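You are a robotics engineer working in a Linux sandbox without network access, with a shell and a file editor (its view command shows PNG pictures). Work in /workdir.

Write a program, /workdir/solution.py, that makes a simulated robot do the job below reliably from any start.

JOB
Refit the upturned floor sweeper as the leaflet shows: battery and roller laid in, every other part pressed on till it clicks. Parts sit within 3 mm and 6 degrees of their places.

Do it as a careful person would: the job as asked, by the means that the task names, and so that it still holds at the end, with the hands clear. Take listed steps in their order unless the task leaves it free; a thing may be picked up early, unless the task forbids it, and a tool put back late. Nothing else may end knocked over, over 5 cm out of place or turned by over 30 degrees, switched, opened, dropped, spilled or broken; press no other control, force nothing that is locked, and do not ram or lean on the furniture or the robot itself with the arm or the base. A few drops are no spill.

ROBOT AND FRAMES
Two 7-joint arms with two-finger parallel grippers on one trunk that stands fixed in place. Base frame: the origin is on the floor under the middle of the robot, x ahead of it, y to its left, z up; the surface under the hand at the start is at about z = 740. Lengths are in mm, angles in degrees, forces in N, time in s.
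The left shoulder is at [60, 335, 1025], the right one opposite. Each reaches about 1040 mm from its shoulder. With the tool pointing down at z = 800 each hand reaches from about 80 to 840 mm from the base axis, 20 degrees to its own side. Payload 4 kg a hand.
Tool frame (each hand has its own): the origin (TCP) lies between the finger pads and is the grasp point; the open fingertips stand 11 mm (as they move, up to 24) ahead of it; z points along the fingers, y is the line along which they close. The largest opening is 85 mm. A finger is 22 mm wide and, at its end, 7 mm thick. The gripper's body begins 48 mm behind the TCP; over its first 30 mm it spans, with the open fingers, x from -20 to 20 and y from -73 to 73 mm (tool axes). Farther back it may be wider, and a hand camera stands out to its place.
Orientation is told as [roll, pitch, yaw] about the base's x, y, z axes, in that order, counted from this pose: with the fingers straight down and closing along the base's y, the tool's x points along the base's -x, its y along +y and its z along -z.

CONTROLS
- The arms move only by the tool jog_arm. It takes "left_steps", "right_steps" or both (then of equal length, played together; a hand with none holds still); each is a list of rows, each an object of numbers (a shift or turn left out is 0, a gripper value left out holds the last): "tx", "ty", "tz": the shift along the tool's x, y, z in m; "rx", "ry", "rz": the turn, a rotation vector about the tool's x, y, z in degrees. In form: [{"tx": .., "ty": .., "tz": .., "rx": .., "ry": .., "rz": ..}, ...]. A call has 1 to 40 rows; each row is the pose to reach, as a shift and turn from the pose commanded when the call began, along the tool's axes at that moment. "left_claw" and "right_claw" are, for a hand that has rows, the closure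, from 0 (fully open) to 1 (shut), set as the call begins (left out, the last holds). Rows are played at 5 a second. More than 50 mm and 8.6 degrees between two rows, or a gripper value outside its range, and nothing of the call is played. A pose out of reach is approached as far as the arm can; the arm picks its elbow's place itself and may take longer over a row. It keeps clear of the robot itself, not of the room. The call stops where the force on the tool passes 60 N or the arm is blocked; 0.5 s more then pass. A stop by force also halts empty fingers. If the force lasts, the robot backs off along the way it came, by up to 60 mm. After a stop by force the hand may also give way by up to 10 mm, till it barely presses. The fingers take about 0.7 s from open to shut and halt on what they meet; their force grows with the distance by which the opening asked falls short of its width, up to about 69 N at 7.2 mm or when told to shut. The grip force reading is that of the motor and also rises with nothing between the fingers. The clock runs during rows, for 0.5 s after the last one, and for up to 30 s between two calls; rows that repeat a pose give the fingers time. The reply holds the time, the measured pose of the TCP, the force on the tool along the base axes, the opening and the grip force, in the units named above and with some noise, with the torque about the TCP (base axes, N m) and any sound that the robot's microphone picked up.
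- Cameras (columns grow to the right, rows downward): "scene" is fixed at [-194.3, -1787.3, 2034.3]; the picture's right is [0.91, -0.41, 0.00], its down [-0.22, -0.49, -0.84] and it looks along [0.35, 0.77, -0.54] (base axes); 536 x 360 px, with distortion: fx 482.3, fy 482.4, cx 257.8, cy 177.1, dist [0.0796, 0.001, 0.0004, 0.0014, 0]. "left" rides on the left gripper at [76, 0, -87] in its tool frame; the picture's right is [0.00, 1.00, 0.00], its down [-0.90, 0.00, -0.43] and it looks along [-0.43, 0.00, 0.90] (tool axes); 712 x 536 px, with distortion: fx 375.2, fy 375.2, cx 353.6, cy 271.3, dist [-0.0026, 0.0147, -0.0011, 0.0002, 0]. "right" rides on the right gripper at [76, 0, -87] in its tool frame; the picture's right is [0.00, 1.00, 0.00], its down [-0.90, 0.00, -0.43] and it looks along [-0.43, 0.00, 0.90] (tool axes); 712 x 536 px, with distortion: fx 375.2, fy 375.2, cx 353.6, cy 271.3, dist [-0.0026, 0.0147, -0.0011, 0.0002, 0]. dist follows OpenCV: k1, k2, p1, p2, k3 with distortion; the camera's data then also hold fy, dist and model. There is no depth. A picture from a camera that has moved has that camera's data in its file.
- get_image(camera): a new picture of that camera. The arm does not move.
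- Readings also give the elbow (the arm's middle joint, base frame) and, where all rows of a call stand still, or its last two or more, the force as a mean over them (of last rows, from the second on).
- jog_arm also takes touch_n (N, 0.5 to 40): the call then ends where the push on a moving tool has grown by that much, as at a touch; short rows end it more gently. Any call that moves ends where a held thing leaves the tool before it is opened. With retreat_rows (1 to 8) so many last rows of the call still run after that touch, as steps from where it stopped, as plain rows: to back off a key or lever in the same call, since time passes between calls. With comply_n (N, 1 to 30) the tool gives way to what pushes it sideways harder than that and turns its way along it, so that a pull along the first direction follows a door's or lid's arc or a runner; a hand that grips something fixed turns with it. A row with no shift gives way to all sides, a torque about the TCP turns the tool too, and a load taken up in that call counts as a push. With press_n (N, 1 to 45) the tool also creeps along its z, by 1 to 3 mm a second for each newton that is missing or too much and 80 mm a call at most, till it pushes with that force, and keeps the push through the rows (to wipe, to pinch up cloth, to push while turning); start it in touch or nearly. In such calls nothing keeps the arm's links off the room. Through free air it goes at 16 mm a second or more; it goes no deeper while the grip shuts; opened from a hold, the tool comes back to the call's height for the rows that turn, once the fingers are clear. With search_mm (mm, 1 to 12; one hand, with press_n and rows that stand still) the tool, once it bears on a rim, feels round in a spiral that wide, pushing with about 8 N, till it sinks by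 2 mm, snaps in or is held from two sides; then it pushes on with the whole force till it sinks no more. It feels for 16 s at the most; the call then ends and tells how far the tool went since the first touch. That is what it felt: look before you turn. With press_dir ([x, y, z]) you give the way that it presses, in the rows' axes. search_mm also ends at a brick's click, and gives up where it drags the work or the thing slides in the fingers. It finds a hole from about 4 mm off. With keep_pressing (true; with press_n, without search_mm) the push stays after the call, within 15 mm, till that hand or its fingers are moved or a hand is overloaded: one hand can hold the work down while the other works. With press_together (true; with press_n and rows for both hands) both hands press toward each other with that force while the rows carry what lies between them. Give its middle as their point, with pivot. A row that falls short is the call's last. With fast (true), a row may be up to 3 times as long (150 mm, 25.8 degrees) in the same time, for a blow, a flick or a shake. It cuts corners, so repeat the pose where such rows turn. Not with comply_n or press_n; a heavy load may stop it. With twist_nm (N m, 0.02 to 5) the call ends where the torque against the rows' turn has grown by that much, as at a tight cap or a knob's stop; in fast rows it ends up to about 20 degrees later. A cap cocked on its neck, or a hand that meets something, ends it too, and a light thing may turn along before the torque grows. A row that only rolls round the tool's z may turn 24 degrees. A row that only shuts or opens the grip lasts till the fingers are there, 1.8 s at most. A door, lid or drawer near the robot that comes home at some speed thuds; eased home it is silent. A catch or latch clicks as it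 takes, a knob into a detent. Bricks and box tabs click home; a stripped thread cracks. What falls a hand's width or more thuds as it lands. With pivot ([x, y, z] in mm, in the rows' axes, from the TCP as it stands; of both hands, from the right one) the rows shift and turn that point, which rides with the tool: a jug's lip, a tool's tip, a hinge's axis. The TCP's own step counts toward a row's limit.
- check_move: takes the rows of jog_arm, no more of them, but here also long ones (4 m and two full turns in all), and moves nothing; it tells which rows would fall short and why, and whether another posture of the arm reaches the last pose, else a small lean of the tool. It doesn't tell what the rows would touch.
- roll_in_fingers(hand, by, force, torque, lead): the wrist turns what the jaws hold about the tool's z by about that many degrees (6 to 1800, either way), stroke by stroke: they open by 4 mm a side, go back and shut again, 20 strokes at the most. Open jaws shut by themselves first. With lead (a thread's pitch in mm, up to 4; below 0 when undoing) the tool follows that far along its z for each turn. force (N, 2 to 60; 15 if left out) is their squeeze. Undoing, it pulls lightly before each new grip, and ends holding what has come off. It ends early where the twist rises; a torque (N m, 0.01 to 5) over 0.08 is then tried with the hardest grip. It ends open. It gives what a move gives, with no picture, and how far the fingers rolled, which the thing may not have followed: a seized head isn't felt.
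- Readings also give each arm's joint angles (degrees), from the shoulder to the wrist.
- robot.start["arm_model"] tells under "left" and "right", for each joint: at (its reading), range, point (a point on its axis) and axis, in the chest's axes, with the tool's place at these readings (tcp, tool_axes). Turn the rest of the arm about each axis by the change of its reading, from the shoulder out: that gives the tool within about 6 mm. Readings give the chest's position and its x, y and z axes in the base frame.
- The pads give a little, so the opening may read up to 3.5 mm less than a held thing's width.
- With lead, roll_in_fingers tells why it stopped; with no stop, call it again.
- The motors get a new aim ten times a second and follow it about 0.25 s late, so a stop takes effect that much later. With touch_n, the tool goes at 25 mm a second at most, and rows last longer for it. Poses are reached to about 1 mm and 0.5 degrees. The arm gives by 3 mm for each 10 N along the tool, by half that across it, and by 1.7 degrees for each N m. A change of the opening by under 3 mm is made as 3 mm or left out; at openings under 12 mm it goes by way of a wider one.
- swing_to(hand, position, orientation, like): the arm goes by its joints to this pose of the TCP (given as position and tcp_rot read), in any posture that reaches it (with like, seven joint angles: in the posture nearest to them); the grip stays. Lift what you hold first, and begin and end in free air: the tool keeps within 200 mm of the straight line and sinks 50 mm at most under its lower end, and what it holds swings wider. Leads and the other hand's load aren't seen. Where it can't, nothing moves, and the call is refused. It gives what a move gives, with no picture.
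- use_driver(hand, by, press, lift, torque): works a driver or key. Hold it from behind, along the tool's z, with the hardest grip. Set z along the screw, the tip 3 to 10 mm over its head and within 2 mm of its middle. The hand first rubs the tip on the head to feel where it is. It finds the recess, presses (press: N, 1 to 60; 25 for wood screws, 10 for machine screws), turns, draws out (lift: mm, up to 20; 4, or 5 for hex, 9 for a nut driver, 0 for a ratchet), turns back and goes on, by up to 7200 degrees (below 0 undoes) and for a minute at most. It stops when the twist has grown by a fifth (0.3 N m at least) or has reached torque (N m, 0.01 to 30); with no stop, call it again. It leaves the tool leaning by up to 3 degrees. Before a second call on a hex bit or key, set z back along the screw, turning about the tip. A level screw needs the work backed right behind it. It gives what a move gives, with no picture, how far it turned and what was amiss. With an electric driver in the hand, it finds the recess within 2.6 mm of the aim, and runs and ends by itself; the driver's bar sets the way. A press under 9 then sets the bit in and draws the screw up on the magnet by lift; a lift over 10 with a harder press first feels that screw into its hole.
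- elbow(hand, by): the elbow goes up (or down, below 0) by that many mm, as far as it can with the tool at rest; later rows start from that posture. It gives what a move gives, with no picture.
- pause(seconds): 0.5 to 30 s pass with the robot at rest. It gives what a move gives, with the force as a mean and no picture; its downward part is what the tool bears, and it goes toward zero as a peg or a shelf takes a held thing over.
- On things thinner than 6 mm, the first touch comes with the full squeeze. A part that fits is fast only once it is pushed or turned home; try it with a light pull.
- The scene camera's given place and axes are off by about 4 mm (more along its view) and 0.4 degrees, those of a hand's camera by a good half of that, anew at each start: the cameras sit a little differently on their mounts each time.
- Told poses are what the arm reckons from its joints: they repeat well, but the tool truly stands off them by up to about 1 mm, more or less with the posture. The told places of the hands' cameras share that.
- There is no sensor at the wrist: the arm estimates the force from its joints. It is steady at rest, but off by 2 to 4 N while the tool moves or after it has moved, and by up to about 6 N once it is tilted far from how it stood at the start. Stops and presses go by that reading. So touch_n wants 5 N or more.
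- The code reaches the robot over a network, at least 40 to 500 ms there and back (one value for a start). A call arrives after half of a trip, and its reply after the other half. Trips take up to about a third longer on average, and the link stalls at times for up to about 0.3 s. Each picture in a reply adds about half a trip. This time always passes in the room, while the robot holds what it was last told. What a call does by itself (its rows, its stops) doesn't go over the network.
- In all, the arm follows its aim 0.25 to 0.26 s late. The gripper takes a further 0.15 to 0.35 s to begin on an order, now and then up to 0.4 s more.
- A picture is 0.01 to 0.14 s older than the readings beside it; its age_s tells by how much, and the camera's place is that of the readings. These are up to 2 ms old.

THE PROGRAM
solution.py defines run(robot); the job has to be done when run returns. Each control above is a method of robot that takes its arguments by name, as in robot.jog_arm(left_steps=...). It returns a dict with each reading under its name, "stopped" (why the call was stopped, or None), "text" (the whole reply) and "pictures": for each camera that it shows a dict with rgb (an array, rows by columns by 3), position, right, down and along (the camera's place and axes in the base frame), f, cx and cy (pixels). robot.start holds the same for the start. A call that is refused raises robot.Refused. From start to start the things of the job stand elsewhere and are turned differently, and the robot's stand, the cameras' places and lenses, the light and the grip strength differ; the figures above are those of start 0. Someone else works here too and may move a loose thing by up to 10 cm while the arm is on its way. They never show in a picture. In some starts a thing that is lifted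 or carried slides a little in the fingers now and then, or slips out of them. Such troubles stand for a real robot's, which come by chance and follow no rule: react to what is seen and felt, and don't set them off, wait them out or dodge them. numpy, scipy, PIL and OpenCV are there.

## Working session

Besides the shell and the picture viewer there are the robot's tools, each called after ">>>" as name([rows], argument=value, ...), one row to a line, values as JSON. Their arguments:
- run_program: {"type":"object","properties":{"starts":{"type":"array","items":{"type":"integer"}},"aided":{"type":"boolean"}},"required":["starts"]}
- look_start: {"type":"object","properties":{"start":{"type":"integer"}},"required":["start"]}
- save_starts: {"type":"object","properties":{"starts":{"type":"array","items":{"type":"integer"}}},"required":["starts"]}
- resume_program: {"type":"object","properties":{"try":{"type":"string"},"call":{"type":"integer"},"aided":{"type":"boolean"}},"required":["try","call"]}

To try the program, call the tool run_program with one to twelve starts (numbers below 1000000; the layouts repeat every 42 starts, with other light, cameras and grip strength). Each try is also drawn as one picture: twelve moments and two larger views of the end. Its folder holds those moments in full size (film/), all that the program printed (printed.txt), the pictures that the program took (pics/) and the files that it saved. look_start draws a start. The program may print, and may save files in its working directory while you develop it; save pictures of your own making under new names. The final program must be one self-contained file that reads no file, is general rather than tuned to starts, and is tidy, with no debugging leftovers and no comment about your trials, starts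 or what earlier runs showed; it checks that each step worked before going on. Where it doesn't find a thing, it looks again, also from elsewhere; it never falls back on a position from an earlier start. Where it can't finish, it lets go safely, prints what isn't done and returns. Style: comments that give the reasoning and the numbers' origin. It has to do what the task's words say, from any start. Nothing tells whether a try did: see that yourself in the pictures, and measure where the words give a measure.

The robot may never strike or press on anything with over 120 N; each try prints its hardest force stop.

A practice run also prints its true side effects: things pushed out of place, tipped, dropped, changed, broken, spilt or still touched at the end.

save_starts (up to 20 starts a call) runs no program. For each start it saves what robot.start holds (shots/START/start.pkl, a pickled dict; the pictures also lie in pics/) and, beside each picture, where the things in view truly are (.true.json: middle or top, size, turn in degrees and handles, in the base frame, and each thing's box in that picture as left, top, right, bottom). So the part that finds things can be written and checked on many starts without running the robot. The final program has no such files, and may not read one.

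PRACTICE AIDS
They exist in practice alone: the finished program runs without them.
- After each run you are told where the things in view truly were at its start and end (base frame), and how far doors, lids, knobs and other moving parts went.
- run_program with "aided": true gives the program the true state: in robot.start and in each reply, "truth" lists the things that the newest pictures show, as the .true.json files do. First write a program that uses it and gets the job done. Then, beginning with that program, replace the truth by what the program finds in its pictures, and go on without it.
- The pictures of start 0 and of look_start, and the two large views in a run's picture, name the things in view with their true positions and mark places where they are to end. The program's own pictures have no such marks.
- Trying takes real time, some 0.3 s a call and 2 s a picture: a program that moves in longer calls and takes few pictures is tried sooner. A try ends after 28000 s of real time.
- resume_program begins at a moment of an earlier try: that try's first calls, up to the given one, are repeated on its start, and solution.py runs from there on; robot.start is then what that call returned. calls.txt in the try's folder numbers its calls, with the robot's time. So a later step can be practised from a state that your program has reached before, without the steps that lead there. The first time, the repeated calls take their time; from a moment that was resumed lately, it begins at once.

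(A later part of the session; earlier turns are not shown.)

```bash
cd /workdir && cat src/p5_arm.py src/p6_grips.py
```

```text
# ----------------------------------------------------------------------------
# One arm: what it can reach, and its moves.
# ----------------------------------------------------------------------------
class Trouble(Exception):
    """A step did not go as planned."""


class Lost(Trouble):
    """A part is not where it was thought to be, or needs a fresh look."""


def lean(axis):
    """The tool pointing along the axis, with no spin."""
    return swing(-Z, axis) @ DOWN


def spin(T):
    """The tool's yaw once it is swung back to point straight down."""
    return heading((swing(T[:3, 2], -Z) @ T @ DOWN)[:3, 0])


def between(A, B, spun, step=40.0, bow=0 * X):
    """Poses from A to B, within a row's limits (50 mm, 8.6 degrees), spinning by `spun` and bowed by a vector."""
    turned = abs(spun) + 1.3 * angle(A[:3, 2], B[:3, 2])
    count = int(np.ceil(max(1, (apart(A, B)[0] + 2 * np.linalg.norm(bow)) / step, turned / 7.5)))
    return [shift(*(A + t * (B - A))[:3, 3] + 4 * t * (1 - t) * bow) @ lean((A + t * (B - A))[:3, 2]) @ turn(-Z, spin(A) + t * spun)
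            for t in np.arange(1, count + 1) / count]


def straight(A, B, step=40.0):
    return between(A, B, wrap(spin(B) - spin(A)), step)


class Arm:
    def __init__(self, robot, side):
        self.robot, self.side, self.sign = robot, side, 1 if side == "left" else -1
        model = robot.start["arm_model"][side]
        shoulder, elbow, wrist = np.array(model["point"])[1::2]
        self.shoulder = shoulder + robot.start["chest position"]
        self.upper, self.fore, self.hand = np.linalg.norm(np.diff([shoulder, elbow, wrist, model["tcp"]], axis=0), axis=1)
        self.limits = np.array(model["range"])[:, 1]
        self.sounds = []
        self.read(robot.start)
        self.camera = Camera(robot.start["pictures"][side], self.tool)
        self.aim = self.tool
        self.held = self.hold = None  # the thing in its fingers, and that thing's pose in the tool's frame

    def read(self, reply):
        def reading(name):
            return np.array(reply[f"{self.side}_{name}"], float)

        turned = Rotation.from_euler("xyz", reading("tcp_rot"), degrees=True).as_matrix()
        self.tool = pose(reading("position"), turned) @ DOWN
        self.width, self.force, self.elbow = float(reading("width")), reading("contact_force"), reading("elbow")
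        self.joints = reading("joint angles")
        self.roll = self.joints[4] + self.joints[6]
        self.reply = reply
        self.sounds += re.findall(r"\w+", str(reply.get("heard", "")))

    def command(self, control, **arguments):
        try:
            self.read(control(**arguments))
        except self.robot.Refused as refusal:
            raise Trouble(f"the {self.side} arm refused a move: {refusal}") from None

    def tangled(self):
        """Whether the shoulder or the wrist has flipped over, so that a joint would soon run into its stop."""
        return (abs(self.joints[[0, 2, 4]]) > (110, 135, 135)).any()

    def posture(self, tools):
        """For tool poses: the least angle left to a joint's limit, and the wrist's roll.

        The arm picks its elbow's place itself, and can be relied on to find one 5 to 35 degrees
        outward of straight up. The roll is the sum of joints 5 and 7.
        """
        reach = tools[:, :3, 3] - self.hand * tools[:, :3, 2] - self.shoulder
        span, line = np.linalg.norm(reach, axis=1, keepdims=True), unit(reach)
        foot = (self.upper ** 2 - self.fore ** 2 + span ** 2) / (2 * span)
        height = np.sqrt((self.upper ** 2 - foot ** 2).clip(1e-6))
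        up = unit(Z - line[:, 2:] * line)
        out = np.radians([5, 20, 35])[:, None, None]
        elbow = foot * line + height * (np.cos(out) * up + np.sin(out) * self.sign * np.cross(up, line))
        fore = unit(reach - elbow)
        hinge = unit(np.cross(elbow, fore))
        wrist = np.stack([np.cross(hinge, fore), hinge, fore], 2) @ (tools[:, :3, :3] * (-1, -1, 1))
        j4, j6 = np.degrees(np.arccos(np.clip([(unit(elbow) * fore).sum(2), wrist[..., 2, 2]], -1, 1)))
        j5 = self.sign * np.degrees(np.arctan2(wrist[..., 1, 2], wrist[..., 0, 2]))
        j7 = self.sign * np.degrees(np.arctan2(wrist[..., 2, 1], -wrist[..., 2, 0]))
        # The elbow is kept 15 degrees bent, and the wrist off its straight and its folded-back postures.
        margin = np.min([self.limits[3] - j4, j4 - 15, self.limits[5] - j6, j6, 115 - abs(j5),
                         self.limits[6] - abs(j7)], axis=0) - [[5], [0], [5]]
        best = margin.argmax(0), np.arange(len(tools))
        return margin[best], (j5 + j7)[best]

    def upright(self, tool):
        """The pose with the tool pointing down, or leaning outward as far as its reach needs."""
        outward = unit((tool[:3, 3] - self.shoulder) * (1, 1, 0))
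        tools = np.array([shift(*tool[:3, 3]) @ lean(slope * outward - Z) @ turn(-Z, spin(tool)) for slope in (0, 0.2, 0.4, 0.7)])
        return tools[self.posture(tools)[0].clip(None, 15).argmax()]

    def ways_to(self, goal):
        """Paths to the goal: straight or bowed toward the shoulder, and also by way of upright poses.

        Between two leaning poses the wrist could straighten and flip over. Each path spins the way
        that keeps the last joint off its stops.
        """
        inward = unit((self.shoulder - (self.tool + goal)[:3, 3] / 2) * (1, 1, 0)) * min(apart(self.tool, goal)[0], 500)
        for first, last in (self.tool, goal), (self.upright(self.tool), self.upright(goal)):
            rolls = self.posture(np.array([self.tool, first, last]))[1]
            wanted = self.sign * (self.roll - rolls[0] + rolls[1] - rolls[2])
            for bow in 0, 0.16, 0.32:
                middle = between(first, last, wanted + wrap(spin(last) - spin(first) - wanted), 30, bow * inward)
                yield middle if first is self.tool else straight(self.tool, first) + middle + straight(last, goal)

    def rows(self, path):
        """Rows for a path. They count from the measured pose, so the arm's steady error cancels."""
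        axes = self.aim[:3, :3]
        steps = [np.r_[s[:3] @ axes / 1000, np.degrees(s[3:] @ axes)] for s in (offset(self.tool, T) for T in path)]
        return [dict(zip(("tx", "ty", "tz", "rx", "ry", "rz"), map(float, step))) for step in steps]

    def jog(self, path, width=None, **options):
        """Play a path, with the fingers set to a width. False if something stopped it."""
        if width is not None:
            options[f"{self.side}_claw"] = float(np.clip(1 - width / OPENING, 0, 1))
        if "press_dir" in options:
            options["press_dir"] = [float(v) for v in options["press_dir"] @ self.aim[:3, :3]]
        while path:
            # A call takes 40 rows, and a row's turn has to stay under a half turn.
            count = len(list(itertools.takewhile(lambda T: apart(self.tool, T)[1] < 165, path[:40])))
            aim = nudged(self.aim, offset(self.tool, path[count - 1]))
            self.command(self.robot.jog_arm, **{f"{self.side}_steps": self.rows(path[:count])}, **options)
            gap = apart(self.tool, path[count - 1])
            short = gap[0] > 12 or gap[1] > 4
            dropped = short or self.reply["stopped"] or "press_n" in options or any("arm can" in key for key in self.reply)
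            self.aim = self.tool if dropped else aim  # after such calls the robot, too, counts from where it stands
            if self.reply["stopped"] or (short and "press_n" not in options):
                return False
            path = path[count:]
        return True

    def swing(self, goal):
        """Go by the joints to a pose, in the usual posture: elbow up and bent, joints 1, 3 and 5 near their middles."""
        angles = Rotation.from_matrix((goal @ DOWN)[:3, :3]).as_euler("xyz", degrees=True)
        self.command(self.robot.swing_to, hand=self.side, position=goal[:3, 3].tolist(), orientation=angles.tolist(),
                     like=[-15, 20, 0, 85, 0, 80, 110])
        self.aim = self.tool

    def look(self):
        picture = self.robot.get_image(camera=self.side)["pictures"][self.side]
        view = View(picture, self.camera, self.width)
        view.n = self.robot._n  # DEV
        self.tool = view.tool  # newer than the last reading, and the arm has settled meanwhile
        return view


# ----------------------------------------------------------------------------
# Grips: where the fingers can take a part, and where the hand then has room.
# ----------------------------------------------------------------------------
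GAP = 4.0  # between pad and part while the fingers go in or out


def cloud(pieces, spacing):
    """The corners of convex pieces, and points on their edges about `spacing` apart."""
    corners, between_corners = [], []
    for hull in map(ConvexHull, pieces):
        corners.append(hull.points[hull.vertices])
        for triangle in hull.points[hull.simplices]:
            between_corners += [along_edge(a, b, spacing / 2)[0] for a, b in zip(triangle, np.roll(triangle, 1, 0))]
    points = np.vstack(corners + between_corners)
    return np.float32(points[np.unique(np.round(points / spacing), axis=0, return_index=True)[1]])


@functools.cache
def hand_cloud(width):
    """Points on the fingers' ends, and on the rest of the hand."""
    pieces = finger_pieces(width)
    return cloud(pieces[:2] + pieces[5:7], 5), cloud(pieces[2:5] + pieces[7:] + HAND_PIECES, 16)


def clearance(poses, points, terrain, radius):
    """For each pose, the least height of the points over the terrain around them."""
    poses = np.float32(poses)
    world = (poses[:, :3, :3].reshape(-1, 3) @ points.T).reshape(len(poses), 3, len(points)) + poses[:, :3, 3:]
    return (world[:, 2] - terrain.under(world.swapaxes(1, 2), radius)).min(1)


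def room(tools, width, terrain):
    """How far the hand could sink at each pose, less 1 mm for the fingers' ends and 6 for the rest."""
    ends, rest = hand_cloud(round(width))
    spare = clearance(tools, ends, terrain, 2) - 1
    free = spare >= 0
    spare[free] = np.minimum(spare[free], clearance(tools[free], rest, terrain, 12) - 6)
    return spare


@dataclass(eq=False)
class Part:
    """A kind of part: its seats in the sweeper's frame, and how it can be handled."""

    name: str
    model: Model
    seats: list
    pinches: list            # middle, closing direction and width of pairs of opposite faces; a cost, if it is a poor pair
    rests: list              # directions that can point up when it stands on the bare mat
    push: tuple = None       # where fingertips can press it home, if it is of the kind that clicks
    drops: tuple = (0,)      # heights over its seat from which it may slide in, where the fingers can't follow
    twins: list = None       # turns that make no difference in its seat; by default the model's
    leans: list = ()         # its rests if it lies on its back: from a steep lean it drops upright
    mixups: list = ()        # moves to poses that a picture hardly tells from the true one

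    def __post_init__(self):
        self.twins = np.array(self.twins or self.model.twins)

    def lookalikes(self, T):
        if self.model is ROLLER:  # it rests on one of its twelve flats, or between two chocks on a corner
            T = T @ turn(X, -heading(T[2, 2:0:-1]))
        return [T @ move for move in self.mixups]

    def error(self, T, seat):
        """How far the part at T is off a seat: sideways (level with the sweeper's floor), upward, in tilt and in yaw."""
        T = min((inv(seat) @ T @ twin for twin in self.twins), key=lambda T: apart(T, np.eye(4))[1])
        aside = apply(T, -self.seats[0][2, 3] * Z)[:2]
        return np.array([np.linalg.norm(aside), T[2, 3], angle(T[:3, 2], Z), abs(heading(T[:3, 0])) * (self.model is not CASTOR)])

    def grips(self):
        """The tool's poses in the part's frame, with the width and the cost of each."""
        surface = np.vstack([self.model.points, self.model.patches, self.model.corners])
        plane = np.array([(x, 0, z) for x in np.arange(-45, 45, 1.5) for z in np.arange(-45, 45, 1.5)])
        grips = []
        for middle, axis, width, *poor in self.pinches:
            frame = shift(*middle) @ swing(Y, axis)
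            touched = [plane[abs(self.model.distance(apply(frame, plane + side * width / 2 * Y))) < 0.3] for side in (1, -1)]
            for slant in range(0, 360, 15):
                x, y, z = apply(inv(frame @ turn(Y, slant)), surface).T
                contacts = [apply(turn(Y, -slant), points) for points in touched]
                weight = apply(inv(frame @ turn(Y, slant)), self.model.middle)
                ranked = []
                for aside, depth in itertools.product((0, -7, 7), (-4, -2, 0, 1.5, 3, 4.5, 7, 10, 13, 17, 22)):
                    # A finger is 22 wide, up to 13 thick and 38 long; behind it the links spread out.
                    in_way = (abs(x - aside) < 12) & (abs(y) > width / 2 + 0.6) & (abs(y) < width / 2 + GAP + 14) & (z < depth + 1)
                    pads = [c[(abs(c[:, 0] - aside) < 10) & (c[:, 2] < depth - 0.5) & (c[:, 2] > depth - 35)] for c in contacts]
                    area = 1.5 ** 2 * min(map(len, pads))
                    if area > 12 and not (in_way | (abs(x - aside) < 24) & (z < depth - 40)).any():
                        lever = np.linalg.norm(np.vstack(pads).mean(0) - weight)
                        ranked.append((150 / area + lever / 20 + abs(aside) / 10 + sum(poor), aside, depth))
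                for cost, aside, depth in ranked:
                    # A shallower grip is only worth keeping if no other one is as shallow and better.
                    if all(other[0] >= cost for other in ranked if other[1] == aside and other[2] < depth):
                        grips += [(frame @ turn(Y, slant) @ shift(aside, 0, depth - fingertip(width)) @ flip, width, cost)
                                  for flip in turns(2)]
        return tuple(map(np.array, zip(*grips)))

    def holds(self, T, arms, terrain):
        """For the part at T: the cost of each grip, by arm, twin and grip. It is infinite where it can't be."""
        grips, widths, _ = self.grips
        tools = ((T @ self.twins)[:, None] @ grips).reshape(-1, 4, 4)
        costs = np.full((len(arms), len(tools)), np.inf)
        for width in set(widths):
            index = np.flatnonzero((np.tile(widths, len(self.twins)) == width) & (tools[:, 2, 2] < -0.45))
            costs[:, index] = strain(tools[index], width, arms, terrain)
        return costs.reshape(len(arms), len(self.twins), -1)


def strain(tools, width, arms, terrain):
    """What it costs each arm to stand at each tool pose: lean, lack of room, joints near limits, reaching across."""
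    spare = room(tools, width + 2 * GAP, terrain)
    free = np.flatnonzero(spare >= 0)
    spare = np.minimum(spare[free], room(tools[free], width, terrain))
    costs = np.full((len(arms), len(tools)), np.inf)
    for row, arm in zip(costs, arms):
        margin, roll = arm.posture(tools[free])
        cost = (6 * (1 + tools[free, 2, 2]) + 2 * abs(tools[free, 2, 1]) + 1 / (1 + spare.clip(0))
                + (20 - margin).clip(0) / 5 + (roll / 200) ** 2 + (-arm.sign * tools[free, 1, 3]).clip(0) / 100)
        row[free] = np.where((margin > 2) & (spare >= 0), cost, np.inf)
    return costs


def flip(height):
    return shift(z=2 * height) @ turn(X, 180)


def leaning(*axes):
    return [turn(axis, tilt)[:3, 2] for axis in axes for tilt in (60, 70)] + [-Z]


FLATS, CORNERS = ([turn(X, first + 30 * k)[:3, 2] for k in range(6)] for first in (0, 15))  # round the roller
PARTS = [  # in the leaflet's order
    Part("battery", BATTERY, [shift(0, 60, -42)],
         [((0, 0, 31), Y, 8), ((0, 0, 31), X, 30), ((0, 0, 13), Y, 38), ((0, 0, 13), X, 72), ((0, 0, 17.75), Z, 35.5)],
         [Z, Y, X], drops=(0, 8, 16)),
    Part("battery cover", COVER, [shift(0, 60, 0)],
         [((0, 0, 8), Y, 11.4), ((0, 0, 8), X, 38), ((0, 0, 1.5), Y, 50), ((0, 0, -3), Y, 38)], [Z], (0, 0, 12.8),
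         leans=leaning(Y)),
    Part("roller", ROLLER, [shift(0, -14, -8)],
         [((x, 0, 0), axis, 33.4) for axis in FLATS for x in (0, -30, 30)] + [((0, 0, 0), axis, 33.4, 4) for axis in CORNERS], FLATS,
         drops=(11,), twins=turns(2, X), mixups=turns(24, X)[:12]),
    Part("roller guard", GUARD, [shift(0, -14, 0)],
         [((0, 0, 4.5), Y, 57), ((35, 0, 4.5), Y, 57), ((0, 23.5, 4.5), Y, 10)], [Z],
         (55, 23.5, 9), leans=leaning(Y), mixups=[flip(4.5)]),
    Part("drive unit", DRIVE, [shift(side * 113, 0, -35) for side in (1, -1)],
         [((0, 0, 46), X, 20), ((0, 0, 20), X, 42), ((0, 0, 30.5), Z, 61), ((0, 0, 37), Y, 55.4)],
         [Z, Y, X], (0, 0, 61)),
    Part("ball castor", CASTOR, [shift(0, 121, 0)], [((0, 0, 5.75), Y, 34)], [unit((1, 0, 1))], (0, 0, 24),
         mixups=[shift(z=6) @ turn(axis, 14) @ shift(z=-6) for axis in (X, Y, -X, -Y)]),
    Part("side brush", BRUSH, [shift(side * 90, 88, 0) for side in (1, -1)], [((0, 0, 6), X, 25.4)], [], (0, 0, 12),
         leans=leaning(X, -X)),
]


PICK = 8.0  # the cost of one more pick, on the scale of the costs of grips and postures


def placings(model, ups, spots):
    """Poses of a model on the mat: at each spot, with each of these directions up, in twelve yaws."""
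    poses = [shift(*spot) @ turn(Z, yaw) @ swing(up, Z) @ shift(*-model.middle)
             for spot in spots for up in ups for yaw in range(0, 360, 30)]
    return [shift(z=TABLE - apply(T, model.corners)[:, 2].min()) @ T for T in poses]


def route(part, start, seat, spots, arms, terrain, failed=()):
    """The first leg of the cheapest way from a pose to the seat, if any: the arm, its grip and width, the part's goal.

    Where no grip suits both ends, the part is set down on the mat in between, turned as needed.
    Grips like those that have failed cost more.
    """
    grips, widths, quality = part.grips
    for grip, width in failed:
        alike = (grips[:, :3, 2] @ (part.twins @ grip)[:, :3, 2].T).max(1) > 0.99
        quality = quality + 3 * (alike & (widths == width))

    def holds(T):
        return part.holds(T, arms, terrain)

    first = holds(start)
    goals = [shift(z=drop) @ seat for drop in part.drops]
    arrivals = np.array([holds(goal).min(1) + drop / 4 for goal, drop in zip(goals, part.drops)])
    if (first.min(1) + quality + arrivals).min() > 2 * PICK:
        lying = placings(part.model, start[2, 2] < -0.5 and part.leans or part.rests, spots)
        if lying:
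            there = np.array([holds(T).min(1) + (apart(start, T)[0] + apart(T, seat)[0]) / 600 for T in lying])
            onward = arrivals.min(0)
            for _ in range(3):
                through = there + (there + quality + onward).min((1, 2), keepdims=True) + PICK
                onward = np.minimum(onward, through.min(0))
            goals, arrivals = goals + lying, np.vstack([arrivals, through])
    total = first.min(1) + quality + arrivals
    if not np.isfinite(total.min()):
        return None
    goal, arm, grip = np.unravel_index(total.argmin(), total.shape)
    return arms[arm], part.twins[first[arm, :, grip].argmin()] @ grips[grip], widths[grip], goals[goal]
```

```bash
cd /workdir && cat src/p7_scene.py
```

```text
# ----------------------------------------------------------------------------
# What is known of the things on the table.
# ----------------------------------------------------------------------------
@dataclass(eq=False)
class Thing:
    model: Model
    part: Part = None                           # for the things that are to be fitted
    pose: np.ndarray = None                     # where it was last known to be
    origin: np.ndarray = None                   # where it was last picked up
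    seat: np.ndarray = None                     # its place in the sweeper's frame, once it is fitted
    presses: int = 0                            # how often it has been pressed in its seat
    clicked: bool = False                       # whether it was heard to snap home
    failed: list = field(default_factory=list)  # grips that did not work on it


WHOLE_TABLE = (260, -750, TABLE - 6), (1100, 750, TABLE + 90)
WIDE = (14, 11) + ROUGH  # search reaches for close pictures, where a millimetre is about 3 px


def chevron(T, views):
    """Which way the V of the roller's blades points: above 0 if, on top, it is toward the roller's +y."""
    total = 0.0
    for view in views:
        points = ROLLER.patches[abs(ROLLER.patches[:, 0]) < 62]
        facing = (unit(points * (0, 1, 1)) * unit(apply(inv(T), view.frame[:3, 3]) - points)).sum(1) > 0.55
        points = points[facing & view.sees(apply(T, points))]
        if len(points):
            along, around = (sum(k * sample(view.rgb, view.pixels(apply(T, points + k * step))).sum(1) for k in (1, -1))
                             for step in (X, unit(np.cross(points, X))))
            total += np.sign(points[:, 0]) @ (along * around)
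    return total


class Scene:
    def __init__(self):
        self.sweeper = Thing(SWEEPER)
        self.parts = [Thing(part.model, part) for part in PARTS for _ in part.seats]
        self.things = [self.sweeper, Thing(BOARD), Thing(BOARD), Thing(LEAFLET)] + self.parts
        self.mat = None

    def solids(self, *without):
        """Everything whose place is known, as (model, pose) pairs."""
        return [(thing.model, thing.pose if thing.seat is None else self.sweeper.pose @ thing.seat)
                for thing in self.things if thing not in without and thing.pose is not None]

    def free_seats(self, part):
        return [seat for seat in part.seats if not any(seat is thing.seat for thing in self.parts)]

    def calibrate(self, views):
        """Find the sweeper, and take each camera's errors and colour cast from it. True if that worked.

        The two arms' reckonings differ by up to 3 mm, so each camera measures it alone, and they meet halfway.
        """
        cameras = {view.camera: [other for other in views if other.camera is view.camera] for view in views}
        for camera, own in cameras.items():
            camera.balance(own)
        evidence = Evidence(views, SWEEPER.colours, *WHOLE_TABLE)
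        # The search is random, and can mistake a round thing's yaw. Then only the rim fits, half of all edges.
        for _, guess in (found for _ in range(4) for found in search(SWEEPER, evidence, [], 0)[:1]):
            poses = [levelled(SWEEPER, calibrate(SWEEPER, guess, own, stiffness(30, 30, 0.5, 0.2, 0.2, 10))) for own in cameras.values()]
            if np.mean([edge_support(SWEEPER, T, own)[0] for T, own in zip(poses, cameras.values())]) > 0.6:
                break
        else:
            return False
        T = nudged(poses[0], offset(*poses) / 2)
        for (camera, own), seen in zip(cameras.items(), poses):
            camera.accord = T @ inv(seen) @ camera.accord
            for view in own:
                view.move(T @ inv(seen))
            camera.balance(own, apply(T, SWEEPER.patches[SWEEPER.patch_normals[:, 2] > 0.9]))
        self.sweeper.pose, self.mat = T, Evidence(views, ["mat"], *WHOLE_TABLE, [(SWEEPER, T)]).patch()
        return True

    def best_fit(self, thing, poses, views, close=False):
        """A thing's best pose near the given ones and their lookalikes, and its rating."""
        model, known = thing.model, self.solids(thing)
        # A thing at rest is seldom much higher or lower than thought, in its middle or at its rim.
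        height = 0.05 if thing.clicked else 1.0
        prior = stiffness(5, 5, height, *[80 * height / model.radius] * 2, 5)
        starts = list(poses)
        if thing.part and not thing.clicked:
            starts += [other for T in poses for other in thing.part.lookalikes(T)]
        if close:  # in a close picture, a fit only finds edges within about 4 mm
            steps = [np.r_[5 * side, 0, 0, 0] for side in (X, -X, Y, -Y)] + [np.r_[0, 0, 0, 0.12 * k * Z] for k in (-2, -1, 1, 2)]
            starts += [nudged(T, step) for T in poses for step in steps]
        fits = [fit(model, T, views, prior, reaches=WIDE if close else ROUGH, blockers=known) for T in starts]
        T = max(fits + poses[:1] * (not close), key=lambda T: merit(model, T, views, known))
        return rating(model, T, views, known), T if thing.part else levelled(model, T)

    def confirmed(self, thing, views):
        """Whether a thing is still in its place, as far as the pictures show that place."""
        model = thing.model
        middle = apply(thing.pose, model.middle * (model is not SWEEPER)) + 5 * Z
        views = [view for view in closest_views(views, middle, self.solids(thing)) if np.linalg.norm(view.frame[:3, 3] - middle) < 420]
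        if len(views) < 2:
            return True
        rated, T = self.best_fit(thing, [thing.pose], views)
        if rated > SURE:
            thing.pose = T
        return rated > SURE

    def review(self, views, box, on_sweeper):
        """Search a box for all that is missing or has moved, on top of the sweeper too if so told.

        Grey parts and doubtful finds come last, when the rest is known and no longer distracts.
        """
        missing = [thing for model in (SWEEPER, BOARD, LEAFLET, GUARD, ROLLER, BRUSH, BATTERY, DRIVE, COVER, CASTOR)
                   for thing in self.things if thing.model is model and thing.seat is None
                   and (thing.pose is None or not self.confirmed(thing, views))]
        for thing in missing:
            if thing.part:
                thing.pose = None
        doubtful = {}
        for least in SURE + 0.12, SURE:
            for thing in list(missing):
                model, loose = thing.model, thing.part is not None
                known = self.solids() if loose else [] if model is SWEEPER else self.solids(*missing, *self.parts)
                masked = [solid for solid in known if solid[0] is not BOARD and not (solid[0] is SWEEPER and on_sweeper)]
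                hints = [self.sweeper.pose @ seat for seat in self.free_seats(thing.part)] if loose and on_sweeper else []
                found = search(model, Evidence(views, model.colours, *box, masked), known, 0.15 * loose, doubtful.get(thing, []) + hints)
                doubtful[thing] = [T for rated, T in found if rated > SURE - 0.05]
                note("found", thing.part and thing.part.name, *[x for pair in found[:2] for x in pair])  # DEV
                found = [T for rated, T in found if rated > (least if loose else SURE)]
                if not found:
                    continue
                missing.remove(thing)
                if loose:
                    close = closest_views(views, apply(found[0], model.middle) + 5 * Z, known)
                    T = self.best_fit(thing, found[:1], close)[1]
                    thing.pose = T @ turn(Z, 180 * (model is ROLLER and chevron(T, close) < 0))
                else:  # a sliver of something else can rate well, but explains little
                    thing.pose = max(found, key=lambda T: merit(model, T, views, known))

    def refit(self, thing, views, guesses):
        """Measure a part in close pictures. True if it lies as the first guess has it."""
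        before = guesses[0]
        rated, T = self.best_fit(thing, guesses, views, close=True)
        note("refit", thing.part.name, rated, T, apart(before, T))  # DEV
        if rated < SURE - 0.05:
            raise Lost(f"the {thing.part.name} is not where it was")
        thing.pose = nearest_twin(thing.model, T, before)
        return np.all(np.less(apart(before, thing.pose), (12, 12)))

    def sweeper_in(self, view):
        """How well a close picture bears out the sweeper within about 8 mm of its last place, and its pose there."""
        blockers, fits = self.solids(self.sweeper), []
        for x, y, yaw in (0, 0, 0), (5, 0, 0), (-5, 0, 0), (0, 5, 0), (0, -5, 0), (0, 0, 2), (0, 0, -2):
            start = self.sweeper.pose @ shift(x, y) @ turn(Z, yaw)
            T = fit(SWEEPER, start, [view], stiffness(10, 10, 1.5, 0.5, 0.5, 5), reaches=WIDE, blockers=blockers)
            fits.append((edge_support(SWEEPER, T, [view], blockers)[0], T))
            if fits[-1][0] > CERTAIN:
                break
        return max(fits, key=lambda pair: pair[0])

    def refit_sweeper(self, views):
        """The sweeper's pose as the first picture has it, the arm's own small errors included; None if it has moved.

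        The other picture is shifted to agree, so that the two measure a part against the sweeper.
        """
        poses = []
        for view in list(views):
            support, T = self.sweeper_in(view)
            note("sweeper", support, T, apart(self.sweeper.pose, T))  # DEV
            if support > SURE:
                poses.append(T)
                view.move(poses[0] @ inv(T))
                self.sweeper.pose = levelled(SWEEPER, poses[0])
            elif poses:
                views.remove(view)
            else:
                return None
        return poses[0]

    def open_mat(self, thing):
        """Points of the mat, and the room that a part would have around it at each."""
        points, bare = self.mat
        terrain = Terrain(self.solids(thing))
        cleared = cv2.distanceTransform(np.uint8(terrain.height == TABLE), cv2.DIST_L2, 3)
        return points, np.minimum(bare, cleared[tuple((points[:, :2] - terrain.CORNER).astype(int).T)]) - thing.model.radius

    def spots(self, thing):
        """Free places on the mat to set a part down: three on either side, roomy and easy to reach."""
        (points, free), spots = self.open_mat(thing), []
        for side in (1, -1) * 3:
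            worth = free.clip(None, 70) - np.linalg.norm(points[:, :2] - (540, 400 * side), axis=1) / 8
            if (free > 10).any():
                spots.append(points[np.where(free > 10, worth, -np.inf).argmax()])
                free[np.linalg.norm(points - spots[-1], axis=1) < 100] = 0
        return spots
```

```bash
cd /workdir && sed -n 1,270p src/p8_job.py
```

```text
# ----------------------------------------------------------------------------
# The job.
# ----------------------------------------------------------------------------
# Where the left hand takes pictures of the table, as x, y and yaw; the right hand mirrors it.
SURVEY = [(610, 300, 15), (560, 450, 90), (560, 130, 90), (520, 60, 180), (540, 150, 270), (540, 330, 180)]
SECOND_SURVEY = [(700, 330, 180), (660, 520, 140), (620, 150, 150), (420, 560, 60), (380, 250, 0), (400, 30, 20)]
SURVEY_HEIGHT = 1040  # the fingers stay above the leaflet, the tallest thing there


def grip_prior(tool, T, width):
    """How firmly a held part is expected to stay as it was gripped: it slides and turns between the pads."""
    axes, pads = tool[:3, :3].T, apply(tool, (fingertip(width) - 5) * Z) - T[:3, 3]
    to_pads = np.block([[axes, axes @ np.cross(pads, np.eye(3))], [np.zeros((3, 3)), axes]])
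    return to_pads.T @ stiffness(2, 0.7, 1.5, 2, 3, 2) @ to_pads


class Job:
    def __init__(self, robot):
        self.robot, self.scene = robot, Scene()
        self.arms = [Arm(robot, side) for side in ("left", "right")]

    # Moving about ---------------------------------------------------------
    def move(self, arm, path, **options):
        """Play a path to its end; False if a touch that was asked for ended it."""
        width, feeling = arm.width, {"touch_n", "press_n"} & set(options)
        arrived = arm.jog(path, **options)
        if not (arrived or feeling or arm.reply["stopped"]) and apart(arm.tool, path[-1])[0] < 30:
            arrived = arm.jog(straight(arm.tool, path[-1], 10) + path[-1:], **options)  # the arm was only late
        if arm.held:
            thing = arm.held
            thing.pose = arm.tool @ arm.hold
            if arm.width < width - 3 or "left the tool" in str(arm.reply["stopped"]):
                arm.held = None
                raise Lost(f"the {thing.part.name} slipped out of the fingers")
        if not (arrived or feeling):
            raise Trouble(f"the {arm.side} arm did not get through: {arm.reply['stopped']}")
        return arrived

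    def headroom(self, arm, tools, terrain):
        """How far the hand and what it holds could sink at each pose, keeping a safe distance for travel."""
        ends, rest = hand_cloud(round(arm.width))
        gaps = [clearance(tools, ends, terrain, 12) - 10, clearance(tools, rest, terrain, 20) - 15]
        if arm.held:
            gaps.append(clearance(tools, np.float32(apply(arm.hold, arm.held.model.points)), terrain, 12) - 10)
        return np.min(gaps, 0)

    def raised(self, arm, tool):
        """The pose, lifted as far as travel needs."""
        return shift(z=-min(0, self.headroom(arm, tool[None], Terrain(self.scene.solids(arm.held)))[0])) @ tool

    def lifted(self, arm, path, terrain):
        """A path raised in one arch over what lies under it. A held part stays low, so that a slip does no harm."""
        tools = np.array([arm.tool] + path)
        floor = tools[:, 2, 3] - self.headroom(arm, tools, terrain)
        if not arm.held:  # the empty hand passes over any part, even one that has been moved
            lowest = (tools[:, 2, :3] @ np.vstack(hand_cloud(round(arm.width))).T).min(1)
            floor = np.maximum(floor, TABLE + 100 - lowest)
        floor = np.minimum(np.maximum.accumulate(floor), np.maximum.accumulate(floor[::-1])[::-1])
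        steps_off = abs(np.arange(len(tools)) - np.arange(len(tools))[:, None])
        tools[:, 2, 3] = np.maximum(tools[:, 2, 3], (floor - 25 * (steps_off - 1).clip(0)).max(1))
        return tools

    def travel(self, arm, goal):
        """Go to the goal by a way that is short and low, and keeps the joints off their limits."""
        if arm.tangled():
            self.untangle(arm)
        terrain = Terrain(self.scene.solids(arm.held))
        tools = min((self.lifted(arm, path, terrain) for path in arm.ways_to(goal)),
                    key=lambda tools: len(tools) / 4 + tools[:, 2, 3].max() / 10 - min(15, arm.posture(tools[1:])[0].min()))
        self.move(arm, straight(arm.tool, tools[0], 25) + list(tools[1:]) + straight(tools[-1], goal, 25) + [goal])

    def untangle(self, arm):
        """Bring an arm back to its usual posture, high over everything. Where it can't, it has to work as it is."""
        note("UNTANGLE", arm.joints)  # DEV
        back = unit((arm.shoulder - arm.tool[:3, 3]) * (1, 1, 0)) * (np.linalg.norm(arm.shoulder - arm.tool[:3, 3]) > 650)
        arm.jog(straight(arm.tool, shift(*100 * back + (1100 - arm.tool[2, 3]) * Z) @ arm.tool))
        try:
            arm.swing(self.rest(arm))
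        except Trouble:  # a swing that turns the tool less is more easily found
            arm.jog(straight(arm.tool, arm.upright(arm.tool)))
            with suppress(Trouble):
                arm.swing(arm.upright(arm.tool))

    def rest(self, arm):
        return shift(380, 480 * arm.sign, 1080) @ turn(Z, 90 * arm.sign) @ DOWN

    def parked(self, arm):
        return apart(arm.tool, self.rest(arm))[0] < 30

    def park(self, arm):
        if not self.parked(arm):
            self.travel(arm, self.rest(arm))

    def other(self, arm):
        return self.arms[arm is self.arms[0]]

    def use(self, arm):
        self.park(self.other(arm))

    # Looking --------------------------------------------------------------
    def tour(self, stations):
        """Pictures of the whole table, by one hand after the other."""
        views = []
        for arm in self.arms:
            self.use(arm)
            for x, y, yaw in stations:
                self.travel(arm, shift(x, arm.sign * y, SURVEY_HEIGHT) @ turn(Z, arm.sign * yaw) @ DOWN)
                views.append(arm.look())
                views[-1].move(arm.camera.accord)
        return views

    def survey(self):
        views = [View(self.robot.start["pictures"][arm.side], arm.camera, arm.width) for arm in self.arms]
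        for stations in SURVEY, SECOND_SURVEY:
            views += self.tour(stations)
            if self.scene.calibrate(views):
                self.scene.review(views, WHOLE_TABLE, on_sweeper=False)
                if all(thing.pose is not None for thing in self.scene.things):
                    break
        if self.scene.mat is None:
            raise Trouble("the sweeper was not found")

    def look_around(self, point, start_yaw):
        """Review the table around a point, from three sides."""
        point, views = np.r_[point[:2], TABLE + 40], []
        arm = self.arms[int(point[1] < 0)]
        self.use(arm)
        outward = unit((point - arm.shoulder) * (1, 1, 0))
        for yaw in start_yaw + np.array([0, 120, 240]):
            # 40 mm aside and 190 mm back puts the point in the middle of the picture. Far off, the tool has to lean.
            tools = np.array([self.raised(arm, shift(*point) @ lean(slope * outward - Z) @ turn(-Z, arm.sign * yaw) @ shift(40, 0, -190))
                              for slope in (0, 0.2, -0.2, 0.4, 0.7, 1.1)])
            for tool in tools[arm.posture(tools)[0] > 5][:1]:
                self.travel(arm, tool)
                views.append(arm.look())
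        self.scene.review(views, (point - (240, 240, 46), point + (240, 240, 98)), on_sweeper=True)

    def look_for(self, thing):
        """Find a part again: around its last place, all over the table, and on the sweeper."""
        last, thing.pose = thing.pose, None
        if last is not None:
            self.look_around(last[:3, 3], 40)
        for stations in SURVEY, SECOND_SURVEY:
            if thing.pose is None:
                self.scene.review(self.tour(stations), WHOLE_TABLE, on_sweeper=False)
            if thing.pose is None:
                self.look_around(self.scene.sweeper.pose[:3, 3], 40 + 60 * (stations is SURVEY))
        return thing.pose is not None

    def find_sweeper(self, arm, views):
        """The sweeper has been moved: find it in these pictures, and in more from higher up if need be."""
        scene, last = self.scene, self.scene.sweeper.pose
        box = last[:3, 3] - (280, 280, 76), last[:3, 3] + (280, 280, 20)
        for rise in 60, 60, 0:
            masked = scene.solids(scene.sweeper, *scene.parts)
            masked += [(arm.held.model, view.tool @ arm.hold) for view in views if arm.held and view.camera is arm.camera]
            for _, guess in search(SWEEPER, Evidence(views, SWEEPER.colours, *box, masked), [], 0, [last])[:1]:
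                scene.sweeper.pose = guess
                support, T = scene.sweeper_in(views[-1])
                note("found sweeper", support, T)  # DEV
                if support > SURE + 0.1:
                    scene.sweeper.pose = levelled(SWEEPER, T)
                    return
            if rise:
                self.move(arm, straight(arm.tool, shift(z=rise) @ arm.tool, 20))
                views.append(arm.look())
        scene.sweeper.pose = last
        raise Trouble("the sweeper is not where it was")

    def watch(self, arm, thing):
        """Set the other hand's camera to see the thing from the side: one picture hardly tells depth and tilt."""
        helper, model = self.other(arm), thing.model
        middle, hand = apply(thing.pose, model.middle), hand_solid(round(arm.width))
        tools = np.array([shift(*middle) @ turn(Z, bearing) @ turn(Y, slant) @ DOWN @ turn(Z, yaw) @ shift(55, 0, -210)
                          for slant in (25, 40, 55) for bearing in range(0, 360, 20) for yaw in range(0, 360, 45)])
        margin, roll = helper.posture(tools)
        wrists = tools[:, :3, 3] - helper.hand * tools[:, :3, 2] - apply(arm.tool, -arm.hand * Z)
        index = np.flatnonzero((margin > 15) & (helper.sign * wrists[:, 1] > 180))
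        index = index[self.headroom(helper, tools[index], Terrain(self.scene.solids())) > 10]
        own_sight, points = middle - (arm.tool @ arm.camera.mount)[:3, 3], apply(thing.pose, model.patches[::5])
        worth = {}
        for k in index:
            eye = (tools[k] @ helper.camera.mount)[:3, 3]
            shown = 1 - hand.hides(apply(inv(arm.tool), points), apply(inv(arm.tool), eye), 1.5).mean()
            # Past 55 degrees from above, the marks on the sweeper's floor get too flat to measure.
            # A sight along the line on which the fingers close shows best how far the part has slid between them.
            worth[k] = (shown + np.sin(np.radians(angle(middle - eye, own_sight))) - abs(angle(eye - middle, Z) - 50) / 50
                        + 0.8 * min(abs(unit(middle - eye) @ arm.tool[:3, 1]), 0.6)
                        + min(margin[k], 35) / 100 - abs(roll[k] - helper.roll) / 1000)
        for k in sorted(worth, key=worth.get, reverse=True):
            if hand.distance(apply(inv(arm.tool) @ tools[k], np.vstack(hand_cloud(OPENING)))).min() > 50:
                self.travel(helper, tools[k])
                return

    def look_at_sweeper(self, arm):
        """This hand's picture, the other's if that is not parked, and the sweeper's pose in them (None if it had moved)."""
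        views, helper = [arm.look()], self.other(arm)
        if not self.parked(helper):
            views.append(helper.look())
            views[1].hands.append((hand_solid(round(arm.width)), arm.tool))
        sweeper = self.scene.refit_sweeper(views)
        if sweeper is None:
            self.find_sweeper(arm, views)
        return views, sweeper

    # Handling a part ------------------------------------------------------
    def pick(self, thing, seat):
        """Take the part on the first leg of its way to the seat. Returns the arm and that leg's goal."""
        scene, part = self.scene, thing.part
        terrain = Terrain(scene.solids(thing))
        leg = route(part, thing.pose, scene.sweeper.pose @ seat, scene.spots(thing), self.arms, terrain, thing.failed)
        if leg is None:
            self.nudge(thing)
            raise Lost(f"no grip leads the {part.name} to its seat")
        arm, grip, width, goal = leg
        note("route", part.name, arm.side, width, thing.pose @ grip @ DOWN, goal)  # DEV
        self.use(arm)
        self.travel(arm, self.raised(arm, shift(z=15) @ thing.pose @ grip @ shift(z=-35)))
        as_planned = scene.refit(thing, [arm.look()], [thing.pose])
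        tool = thing.pose @ grip
        if not as_planned or arm.posture(tool[None])[0][0] < 0:
            raise Trouble(f"the {part.name} lies otherwise than planned")
        opening = max(min(OPENING, width + 2 * gap) for gap in (GAP, 7, 10)
                      if gap == GAP or room(tool[None], width + 2 * gap, terrain)[0] >= 0)
        before = tool @ shift(z=-30)
        self.move(arm, straight(arm.tool, before, 15) + [before] * 3, width=opening)
        self.move(arm, straight(arm.tool, tool, 5) + [tool], touch_n=10)
        thing.failed.append((grip, width))
        if apart(arm.tool, tool)[0] > 3:
            raise Lost(f"the fingers met something on their way to the {part.name}")
        self.move(arm, [arm.tool], width=0)
        if not -4.5 < arm.width - width < 2.5:  # the pads give by up to 3.5 mm
            self.move(arm, [arm.tool], width=opening)
            raise Lost(f"the fingers did not close on the {part.name} as planned")
        thing.failed.pop()
        arm.held, arm.hold, thing.origin, thing.presses = thing, inv(grip), thing.pose, 0
        arm.sounds.clear()
        return arm, goal

    def nudge(self, thing):
        """Push a part that has come to lie in a tight spot of the mat 70 mm toward open room, with the shut fingertips."""
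        scene, corners = self.scene, apply(thing.pose, thing.model.corners)
        middle, (points, free) = corners.mean(0) * (1, 1, 0), scene.open_mat(thing)
        ring = (abs(np.linalg.norm(points - middle, axis=1) - 70) < 0.4) & (free > 0)
        if corners[:, 2].min() > TABLE + 5 or not ring.any():
            return
        stances = [turn(Z, bearing) @ turn(Y, slant) @ DOWN @ turn(Z, yaw) @ shift(z=-fingertip(0))
                   for slant in (15, 30, 45, 60) for bearing in range(0, 360, 20) for yaw in range(0, 360, 45)]
        # The fingertips start 22 mm behind the part, and stay low so as not to tip it over.
        stances = [shift(z=TABLE + 6 - apply(T, hand_cloud(0)[0])[:, 2].min()) @ T for T in stances]
        ways = unit(points[ring] - middle)
        tips = middle + (((corners - middle) @ ways.T).min(0) - 22)[:, None] * ways
        starts, ends = (np.array([shift(*tip) @ stance for tip in tips + length * ways for stance in stances]) for length in (0, 80))
        costs = (strain(starts, 0, self.arms, Terrain(scene.solids())) + strain(ends, 0, self.arms, Terrain(scene.solids(thing)))
                 - np.repeat(free[ring].clip(0, 70), len(stances)) / 5)
        if np.isfinite(costs.min()):
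            which, index = np.unravel_index(costs.argmin(), costs.shape)
            arm = self.arms[which]
            note("NUDGE", starts[index], ends[index])  # DEV
            self.use(arm)
            self.travel(arm, self.raised(arm, shift(z=20) @ starts[index]))
            self.move(arm, [arm.tool], width=0)
            if self.move(arm, straight(arm.tool, starts[index], 5), touch_n=8):
                self.move(arm, straight(arm.tool, ends[index], 5), touch_n=8)
            self.withdraw(arm)

    def let_go(self, arm):
        """Open the fingers a little and draw them back."""
```

```bash
cd /workdir && sed -n 271,530p src/p8_job.py
```

```text
        arm.held = None
        self.move(arm, [arm.tool], width=min(OPENING, arm.width + 2 * GAP + 1))
        self.withdraw(arm)

    def withdraw(self, arm):
        """Draw the empty fingers back, and open them fully."""
        back = arm.tool @ shift(z=-35)
        if not arm.jog(straight(arm.tool, back, 12)):  # after a push, the first rows only take that push off
            self.move(arm, straight(arm.tool, back, 12))
        up = shift(z=20) @ arm.tool
        self.move(arm, straight(arm.tool, up, 12) + [up] * 3, width=OPENING)

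    def refit_held(self, arm, views):
        """Measure how the part sits in the fingers. It may have slid or swung between the pads."""
        model, expected = arm.held.model, arm.tool @ arm.hold
        pads = arm.tool @ shift(z=fingertip(arm.width) - 5)
        slides = [np.eye(4), shift(4), shift(-4), shift(z=4), shift(z=9), turn(Y, 8), turn(Y, -8), turn(Y, 18), turn(Y, -18)]
        starts = [pads @ slide @ inv(pads) @ expected for slide in slides]
        if model is BRUSH:  # its round hub can also roll between them
            starts += [expected @ turn(Z, yaw) for yaw in (-24, -12, 12, 24)]
        fits = [fit(model, T, views, grip_prior(arm.tool, T, arm.width), reaches=reaches)
                for T, reaches in [(expected, FINE)] + [(T, WIDE) for T in starts]]
        supports = np.array([edge_support(model, T, views)[0] for T in fits])
        T = fits[np.argmax(supports > supports.max() - 0.02)]  # among equals, the one that has slid least
        if model is ROLLER:  # only its end blocks show its roll, so a change has to explain 20 px more of their edges
            rolled = [nearest_twin(model, other, expected) for other in arm.held.part.lookalikes(T)]
            fits = [fit(model, other, views, grip_prior(arm.tool, other, arm.width), FINE)
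                    for other in rolled if apart(other, expected)[1] < 27]
            T = max([T] + fits, key=lambda other: merit(model, other, views, []) + 20 * (other is T))
        note("held", supports[0], supports.max(), offset(arm.hold, inv(arm.tool) @ T) * (1, 1, 1, 57.3, 57.3, 57.3))  # DEV
        record("held", name=arm.held.part.name, expected=expected, T=T, views=views, width=arm.width)  # DEV
        if supports.max() < SURE - 0.08:
            raise Lost(f"the {arm.held.part.name} does not sit in the fingers as thought")
        arm.hold, arm.held.pose = inv(arm.tool) @ T, T

    def handiest(self, arm, goals):
        """Of these poses of the held part and their twins, the one that the arm reaches best. The last is the last resort."""
        twins = arm.held.part.twins
        goals = np.vstack([goal @ twins for goal in goals])
        tools = goals @ inv(arm.hold)
        costs = strain(tools, arm.width, [arm], Terrain(self.scene.solids(arm.held)))[0]
        costs[-len(twins):] = 100 + costs[-len(twins):].clip(0, 100)
        margin, roll = arm.posture(tools)
        way = np.linalg.norm(tools[:, :3, 3] - arm.tool[:3, 3], axis=1) / 300 + abs(roll - arm.roll) / 200
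        return goals[(costs + way - margin.clip(None, 0)).argmin()]

    def set_down(self, arm, goals):
        """Set the held part down in one of these poses."""
        goal = self.handiest(arm, goals)
        self.travel(arm, self.raised(arm, shift(z=10) @ goal @ inv(arm.hold)))
        self.lower(arm, shift(z=-4) @ goal)
        self.let_go(arm)

    def line_up(self, arm, place):
        """Bring the held part just over a place in the sweeper's frame. Returns that place's pose, as last seen."""
        scene, thing = self.scene, arm.held
        over = shift(z=4 - apply(place, thing.model.corners)[:, 2].min()) @ place
        for _ in range(5):
            if apart(thing.pose, scene.sweeper.pose @ over)[0] > 25:
                self.use(arm)
                self.travel(arm, self.raised(arm, shift(z=6) @ scene.sweeper.pose @ over @ inv(arm.hold)))
            if self.parked(self.other(arm)):
                self.watch(arm, thing)
            views, sweeper = self.look_at_sweeper(arm)
            if sweeper is None:
                continue
            self.refit_held(arm, views)
            record("goal", goal=sweeper @ place)  # DEV
            error = offset(thing.pose, sweeper @ over)
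            note("error", error * (1, 1, 1, 57.3, 57.3, 57.3))  # DEV
            tool = sweeper @ over @ inv(arm.hold)
            self.move(arm, straight(arm.tool, tool, 5) + [tool])
            if np.linalg.norm(error[:2]) < 2.5 and np.linalg.norm(error[3:]) < 0.04:
                break
        else:
            raise Trouble(f"the {thing.part.name} could not be lined up")
        for _ in range(4):  # the joints stick, so that a move ends up to 1 mm off
            miss = offset(thing.pose, sweeper @ over)[:3] * (1, 1, 0)
            note("miss", miss)  # DEV
            if np.linalg.norm(miss) < 0.6:
                break
            self.move(arm, [shift(*0.6 * miss) @ arm.tool] * 2)
        return sweeper @ place

    def lower(self, arm, goal):
        """Lower the held part straight down to its goal. Returns how far over it the part has stopped."""
        end = shift(z=goal[2, 3] - arm.held.pose[2, 3]) @ arm.tool
        self.move(arm, straight(arm.tool, end, 3) + [end], touch_n=8)
        note("down", offset(arm.held.pose, goal)[:3])  # DEV
        return arm.held.pose[2, 3] - goal[2, 3]

    def press(self, arm, force, further=0, **options):
        """Push straight down, then ease off: the arm is a spring, and would go on pushing."""
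        self.move(arm, [arm.tool] * 8, press_n=force, press_dir=-Z, **options)
        if further and "snap" not in arm.sounds:
            arm.jog([shift(z=-further) @ arm.tool] * 4)
        self.move(arm, [arm.tool] * 5, press_n=4, press_dir=-Z)

    def corner_in(self, arm, seat):
        """Start the roller in its trough, which leaves its end blocks only 0.5 mm all round and has no chamfer.

        Tipped both ways, it enters with one corner and 1.3 mm more to spare. That corner is pushed
        against the end wall, then the whole edge against the side wall, and the walls guide the rest.
        """
        corner = np.array([-79, -14, -8])
        level = shift(*seat[:3, 3]) @ turn(Z, heading(seat[:3, 0])) @ shift(z=16)  # its blocks' feet level with the rim
        path = [arm.tool]
        for x, y, z, pitch, roll in ((1.3, 1.3, 3, 2.5, 8), (1.3, 1.3, -2.3, 2.5, 8), (-1.3, 1.3, -2.3, 2.5, 8), (-1.3, 1.3, -2.3, 0, 8),
                                     (-0.5, -1.3, -2.3, 0, 8), (-0.5, -1.3, -2.8, 0, 0), (0, 0, -2.8, 0, 0)):
            tipped = level @ shift(*corner + (x, y, z)) @ turn(Y, -pitch) @ turn(X, roll) @ shift(*-corner) @ inv(level)
            tool = tipped @ shift(*(level - seat)[:3, 3]) @ seat @ inv(arm.hold)
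            path += between(path[-1], tool, wrap(spin(tool) - spin(path[-1])), 3)[:-1] + [tool] * 3
        self.move(arm, path[1:])

    def lay_in(self, arm, seat, drop):
        """Put the held part into its seat and let go. Pressed in the grip, it would slide or roll between the pads."""
        thing, sweeper = arm.held, self.scene.sweeper
        place = inv(sweeper.pose) @ self.handiest(arm, [sweeper.pose @ shift(z=drop) @ seat])
        inside = max(3.5, thing.model.peg / 2)  # a catch holds a part up by under 3.3 mm, a rim by 4 or more
        for attempt in range(3):
            goal = self.line_up(arm, place)
            above = arm.tool
            if thing.model is ROLLER:
                self.corner_in(arm, shift(z=-drop) @ goal)
            if self.lower(arm, goal) > inside and attempt and thing.model is not ROLLER:
                self.press(arm, 10, search_mm=4)
                note("searched", offset(thing.pose, goal)[:3])  # DEV
            if thing.pose[2, 3] - goal[2, 3] < inside:
                break
            for _ in range(2):  # the first move only takes the push off
                self.move(arm, straight(arm.tool, shift(*(above - arm.tool)[2, 3] * Z) @ arm.tool, 5))
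        else:
            raise Trouble(f"the {thing.part.name} did not go in")
        self.let_go(arm)
        self.inspect(arm, thing, shift(z=-drop) @ place)

    def press_home(self, thing, seat):
        """Press a part that stands in its seat with the shut fingertips."""
        scene = self.scene
        tops = apply(scene.sweeper.pose @ seat, thing.part.twins[:2, :3, :3] @ thing.part.push)
        tools = np.array([shift(*top + 10 * Z) @ lean(slope * unit(top * (1, 1, 0)) - Z) @ turn(Z, yaw) @ shift(z=-fingertip(0))
                          for top in tops for slope in (0, 0.2, 0.4) for yaw in range(0, 360, 30)])
        ways = [[np.dot(apart(arm.tool, tool), (1 / 500, 1 / 300)) for tool in tools] for arm in self.arms]
        costs = strain(tools, 0, self.arms, Terrain(scene.solids())) + ways
        if not np.isfinite(costs.min()):
            raise Trouble(f"no hand reaches the {thing.part.name} to press it")
        which, index = np.unravel_index(costs.argmin(), costs.shape)
        arm, tool = self.arms[which], inv(scene.sweeper.pose) @ tools[index]
        self.use(arm)
        self.travel(arm, self.raised(arm, shift(z=20) @ tools[index]))
        if self.look_at_sweeper(arm)[1] is None:
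            raise Lost("the sweeper has been moved")
        tool = scene.sweeper.pose @ tool
        self.move(arm, straight(arm.tool, tool, 5) + [tool], width=0)
        arm.sounds.clear()
        if self.move(arm, straight(arm.tool, shift(z=-18) @ arm.tool, 3), touch_n=8):
            raise Lost(f"the fingertips did not meet the {thing.part.name}")
        # 45 N is the most that press_n gives; 7 mm further add about 9 N for a stiff catch.
        self.press(arm, 45, further=7)
        thing.presses += 1
        self.withdraw(arm)
        if "snap" not in arm.sounds:
            self.watch(arm, thing)
        self.inspect(arm, thing, seat)

    def inspect(self, arm, thing, seat):
        """Measure a part that has just been let go over its seat. A click tells that it is level and right down."""
        thing.clicked |= "snap" in arm.sounds
        views, sweeper = self.look_at_sweeper(arm)
        self.park(self.other(arm))
        if sweeper is None:
            raise Lost("the sweeper has been moved")
        self.scene.refit(thing, views, [sweeper @ seat] + [thing.pose] * (not thing.clicked))
        record("inspect", name=thing.part.name, expected=sweeper @ seat, T=thing.pose, views=views, width=arm.width)  # DEV
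        thing.pose = self.scene.sweeper.pose @ inv(sweeper) @ thing.pose

    def advance(self, thing, seat):
        """One leg of a part's way: pick it up, then set it down turned or put it into its seat."""
        arm, goal = self.pick(thing, seat)
        drop = (inv(self.scene.sweeper.pose) @ goal - seat)[:3, 3]
        if np.linalg.norm(drop) < 20:
            self.lay_in(arm, seat, drop[2])
        else:
            self.set_down(arm, [goal])

    def free_hands(self):
        """After a mishap: set a part that is still held down on the mat or where it came from, and draw the fingers back."""
        for arm in self.arms:
            if thing := arm.held:
                self.use(arm)
                self.set_down(arm, placings(thing.model, [thing.pose[2, :3]], self.scene.spots(thing)) + [thing.origin])
            elif arm.width < OPENING - 2:
                self.let_go(arm)

    def fit_in(self, thing):
        """Bring one part into its seat, starting over whenever something goes wrong."""
        scene, part = self.scene, thing.part
        lost = thing.pose is None
        for _ in range(20):
            try:
                self.free_hands()
                if lost and not self.look_for(thing):
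                    break
                lost = False
                seat = min(scene.free_seats(part), key=lambda seat: apart(scene.sweeper.pose @ seat, thing.pose)[0])
                error = part.error(thing.pose, scene.sweeper.pose @ seat)
                note("state", part.name, error, thing.clicked)  # DEV
                # A catch holds its part a little high and askew, but a turn stays once it has clicked.
                stands_in = (error < ((3, 6, 12, 3.5) if part.push else (2.5, 2.5, 5, 5))).all()
                if thing.clicked or (stands_in and (not part.push or thing.presses == 3)):
                    thing.seat = seat
                    if part.push and not thing.clicked:
                        print(f"Not sure: the {part.name} is in its place, but was not heard to click.")
                    elif max(error[:2]) > 3 or max(error[2:]) > 6:
                        print(f"Not sure: the {part.name} has clicked, but seems to sit askew.")
                    return
                if stands_in:
                    self.press_home(thing, seat)
                else:
                    self.advance(thing, seat)
            except Trouble as trouble:
                note("TROUBLE", trouble)  # DEV
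                lost = lost or isinstance(trouble, Lost) or any(arm.held for arm in self.arms)
        raise Trouble(f"the {part.name} " + ("was not found" if thing.pose is None else "would not go into its place"))

    def give_up(self):
        """Leave everything at rest and the hands clear, as far as they still move."""
        with suppress(Trouble):
            self.free_hands()
        for arm in self.arms:
            with suppress(Trouble):
                if arm.held:  # with no way to a free spot, it is set down where it is
                    self.lower(arm, shift(z=TABLE - arm.held.pose[2, 3]) @ arm.held.pose)
                    self.let_go(arm)
                self.park(arm)

    def run(self):
        try:
            self.survey()
            for thing in self.scene.parts:
                self.fit_in(thing)
            for arm in self.arms:
                self.park(arm)
        except Trouble as trouble:
            self.give_up()
            left = [thing.part.name for thing in self.scene.parts if thing.seat is None]
            print(f"Not done: {trouble}. Still to be fitted: {', '.join(left) or 'nothing'}.")


def run(robot):
    robot = Logged(robot)  # DEV
    Job(robot).run()
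```

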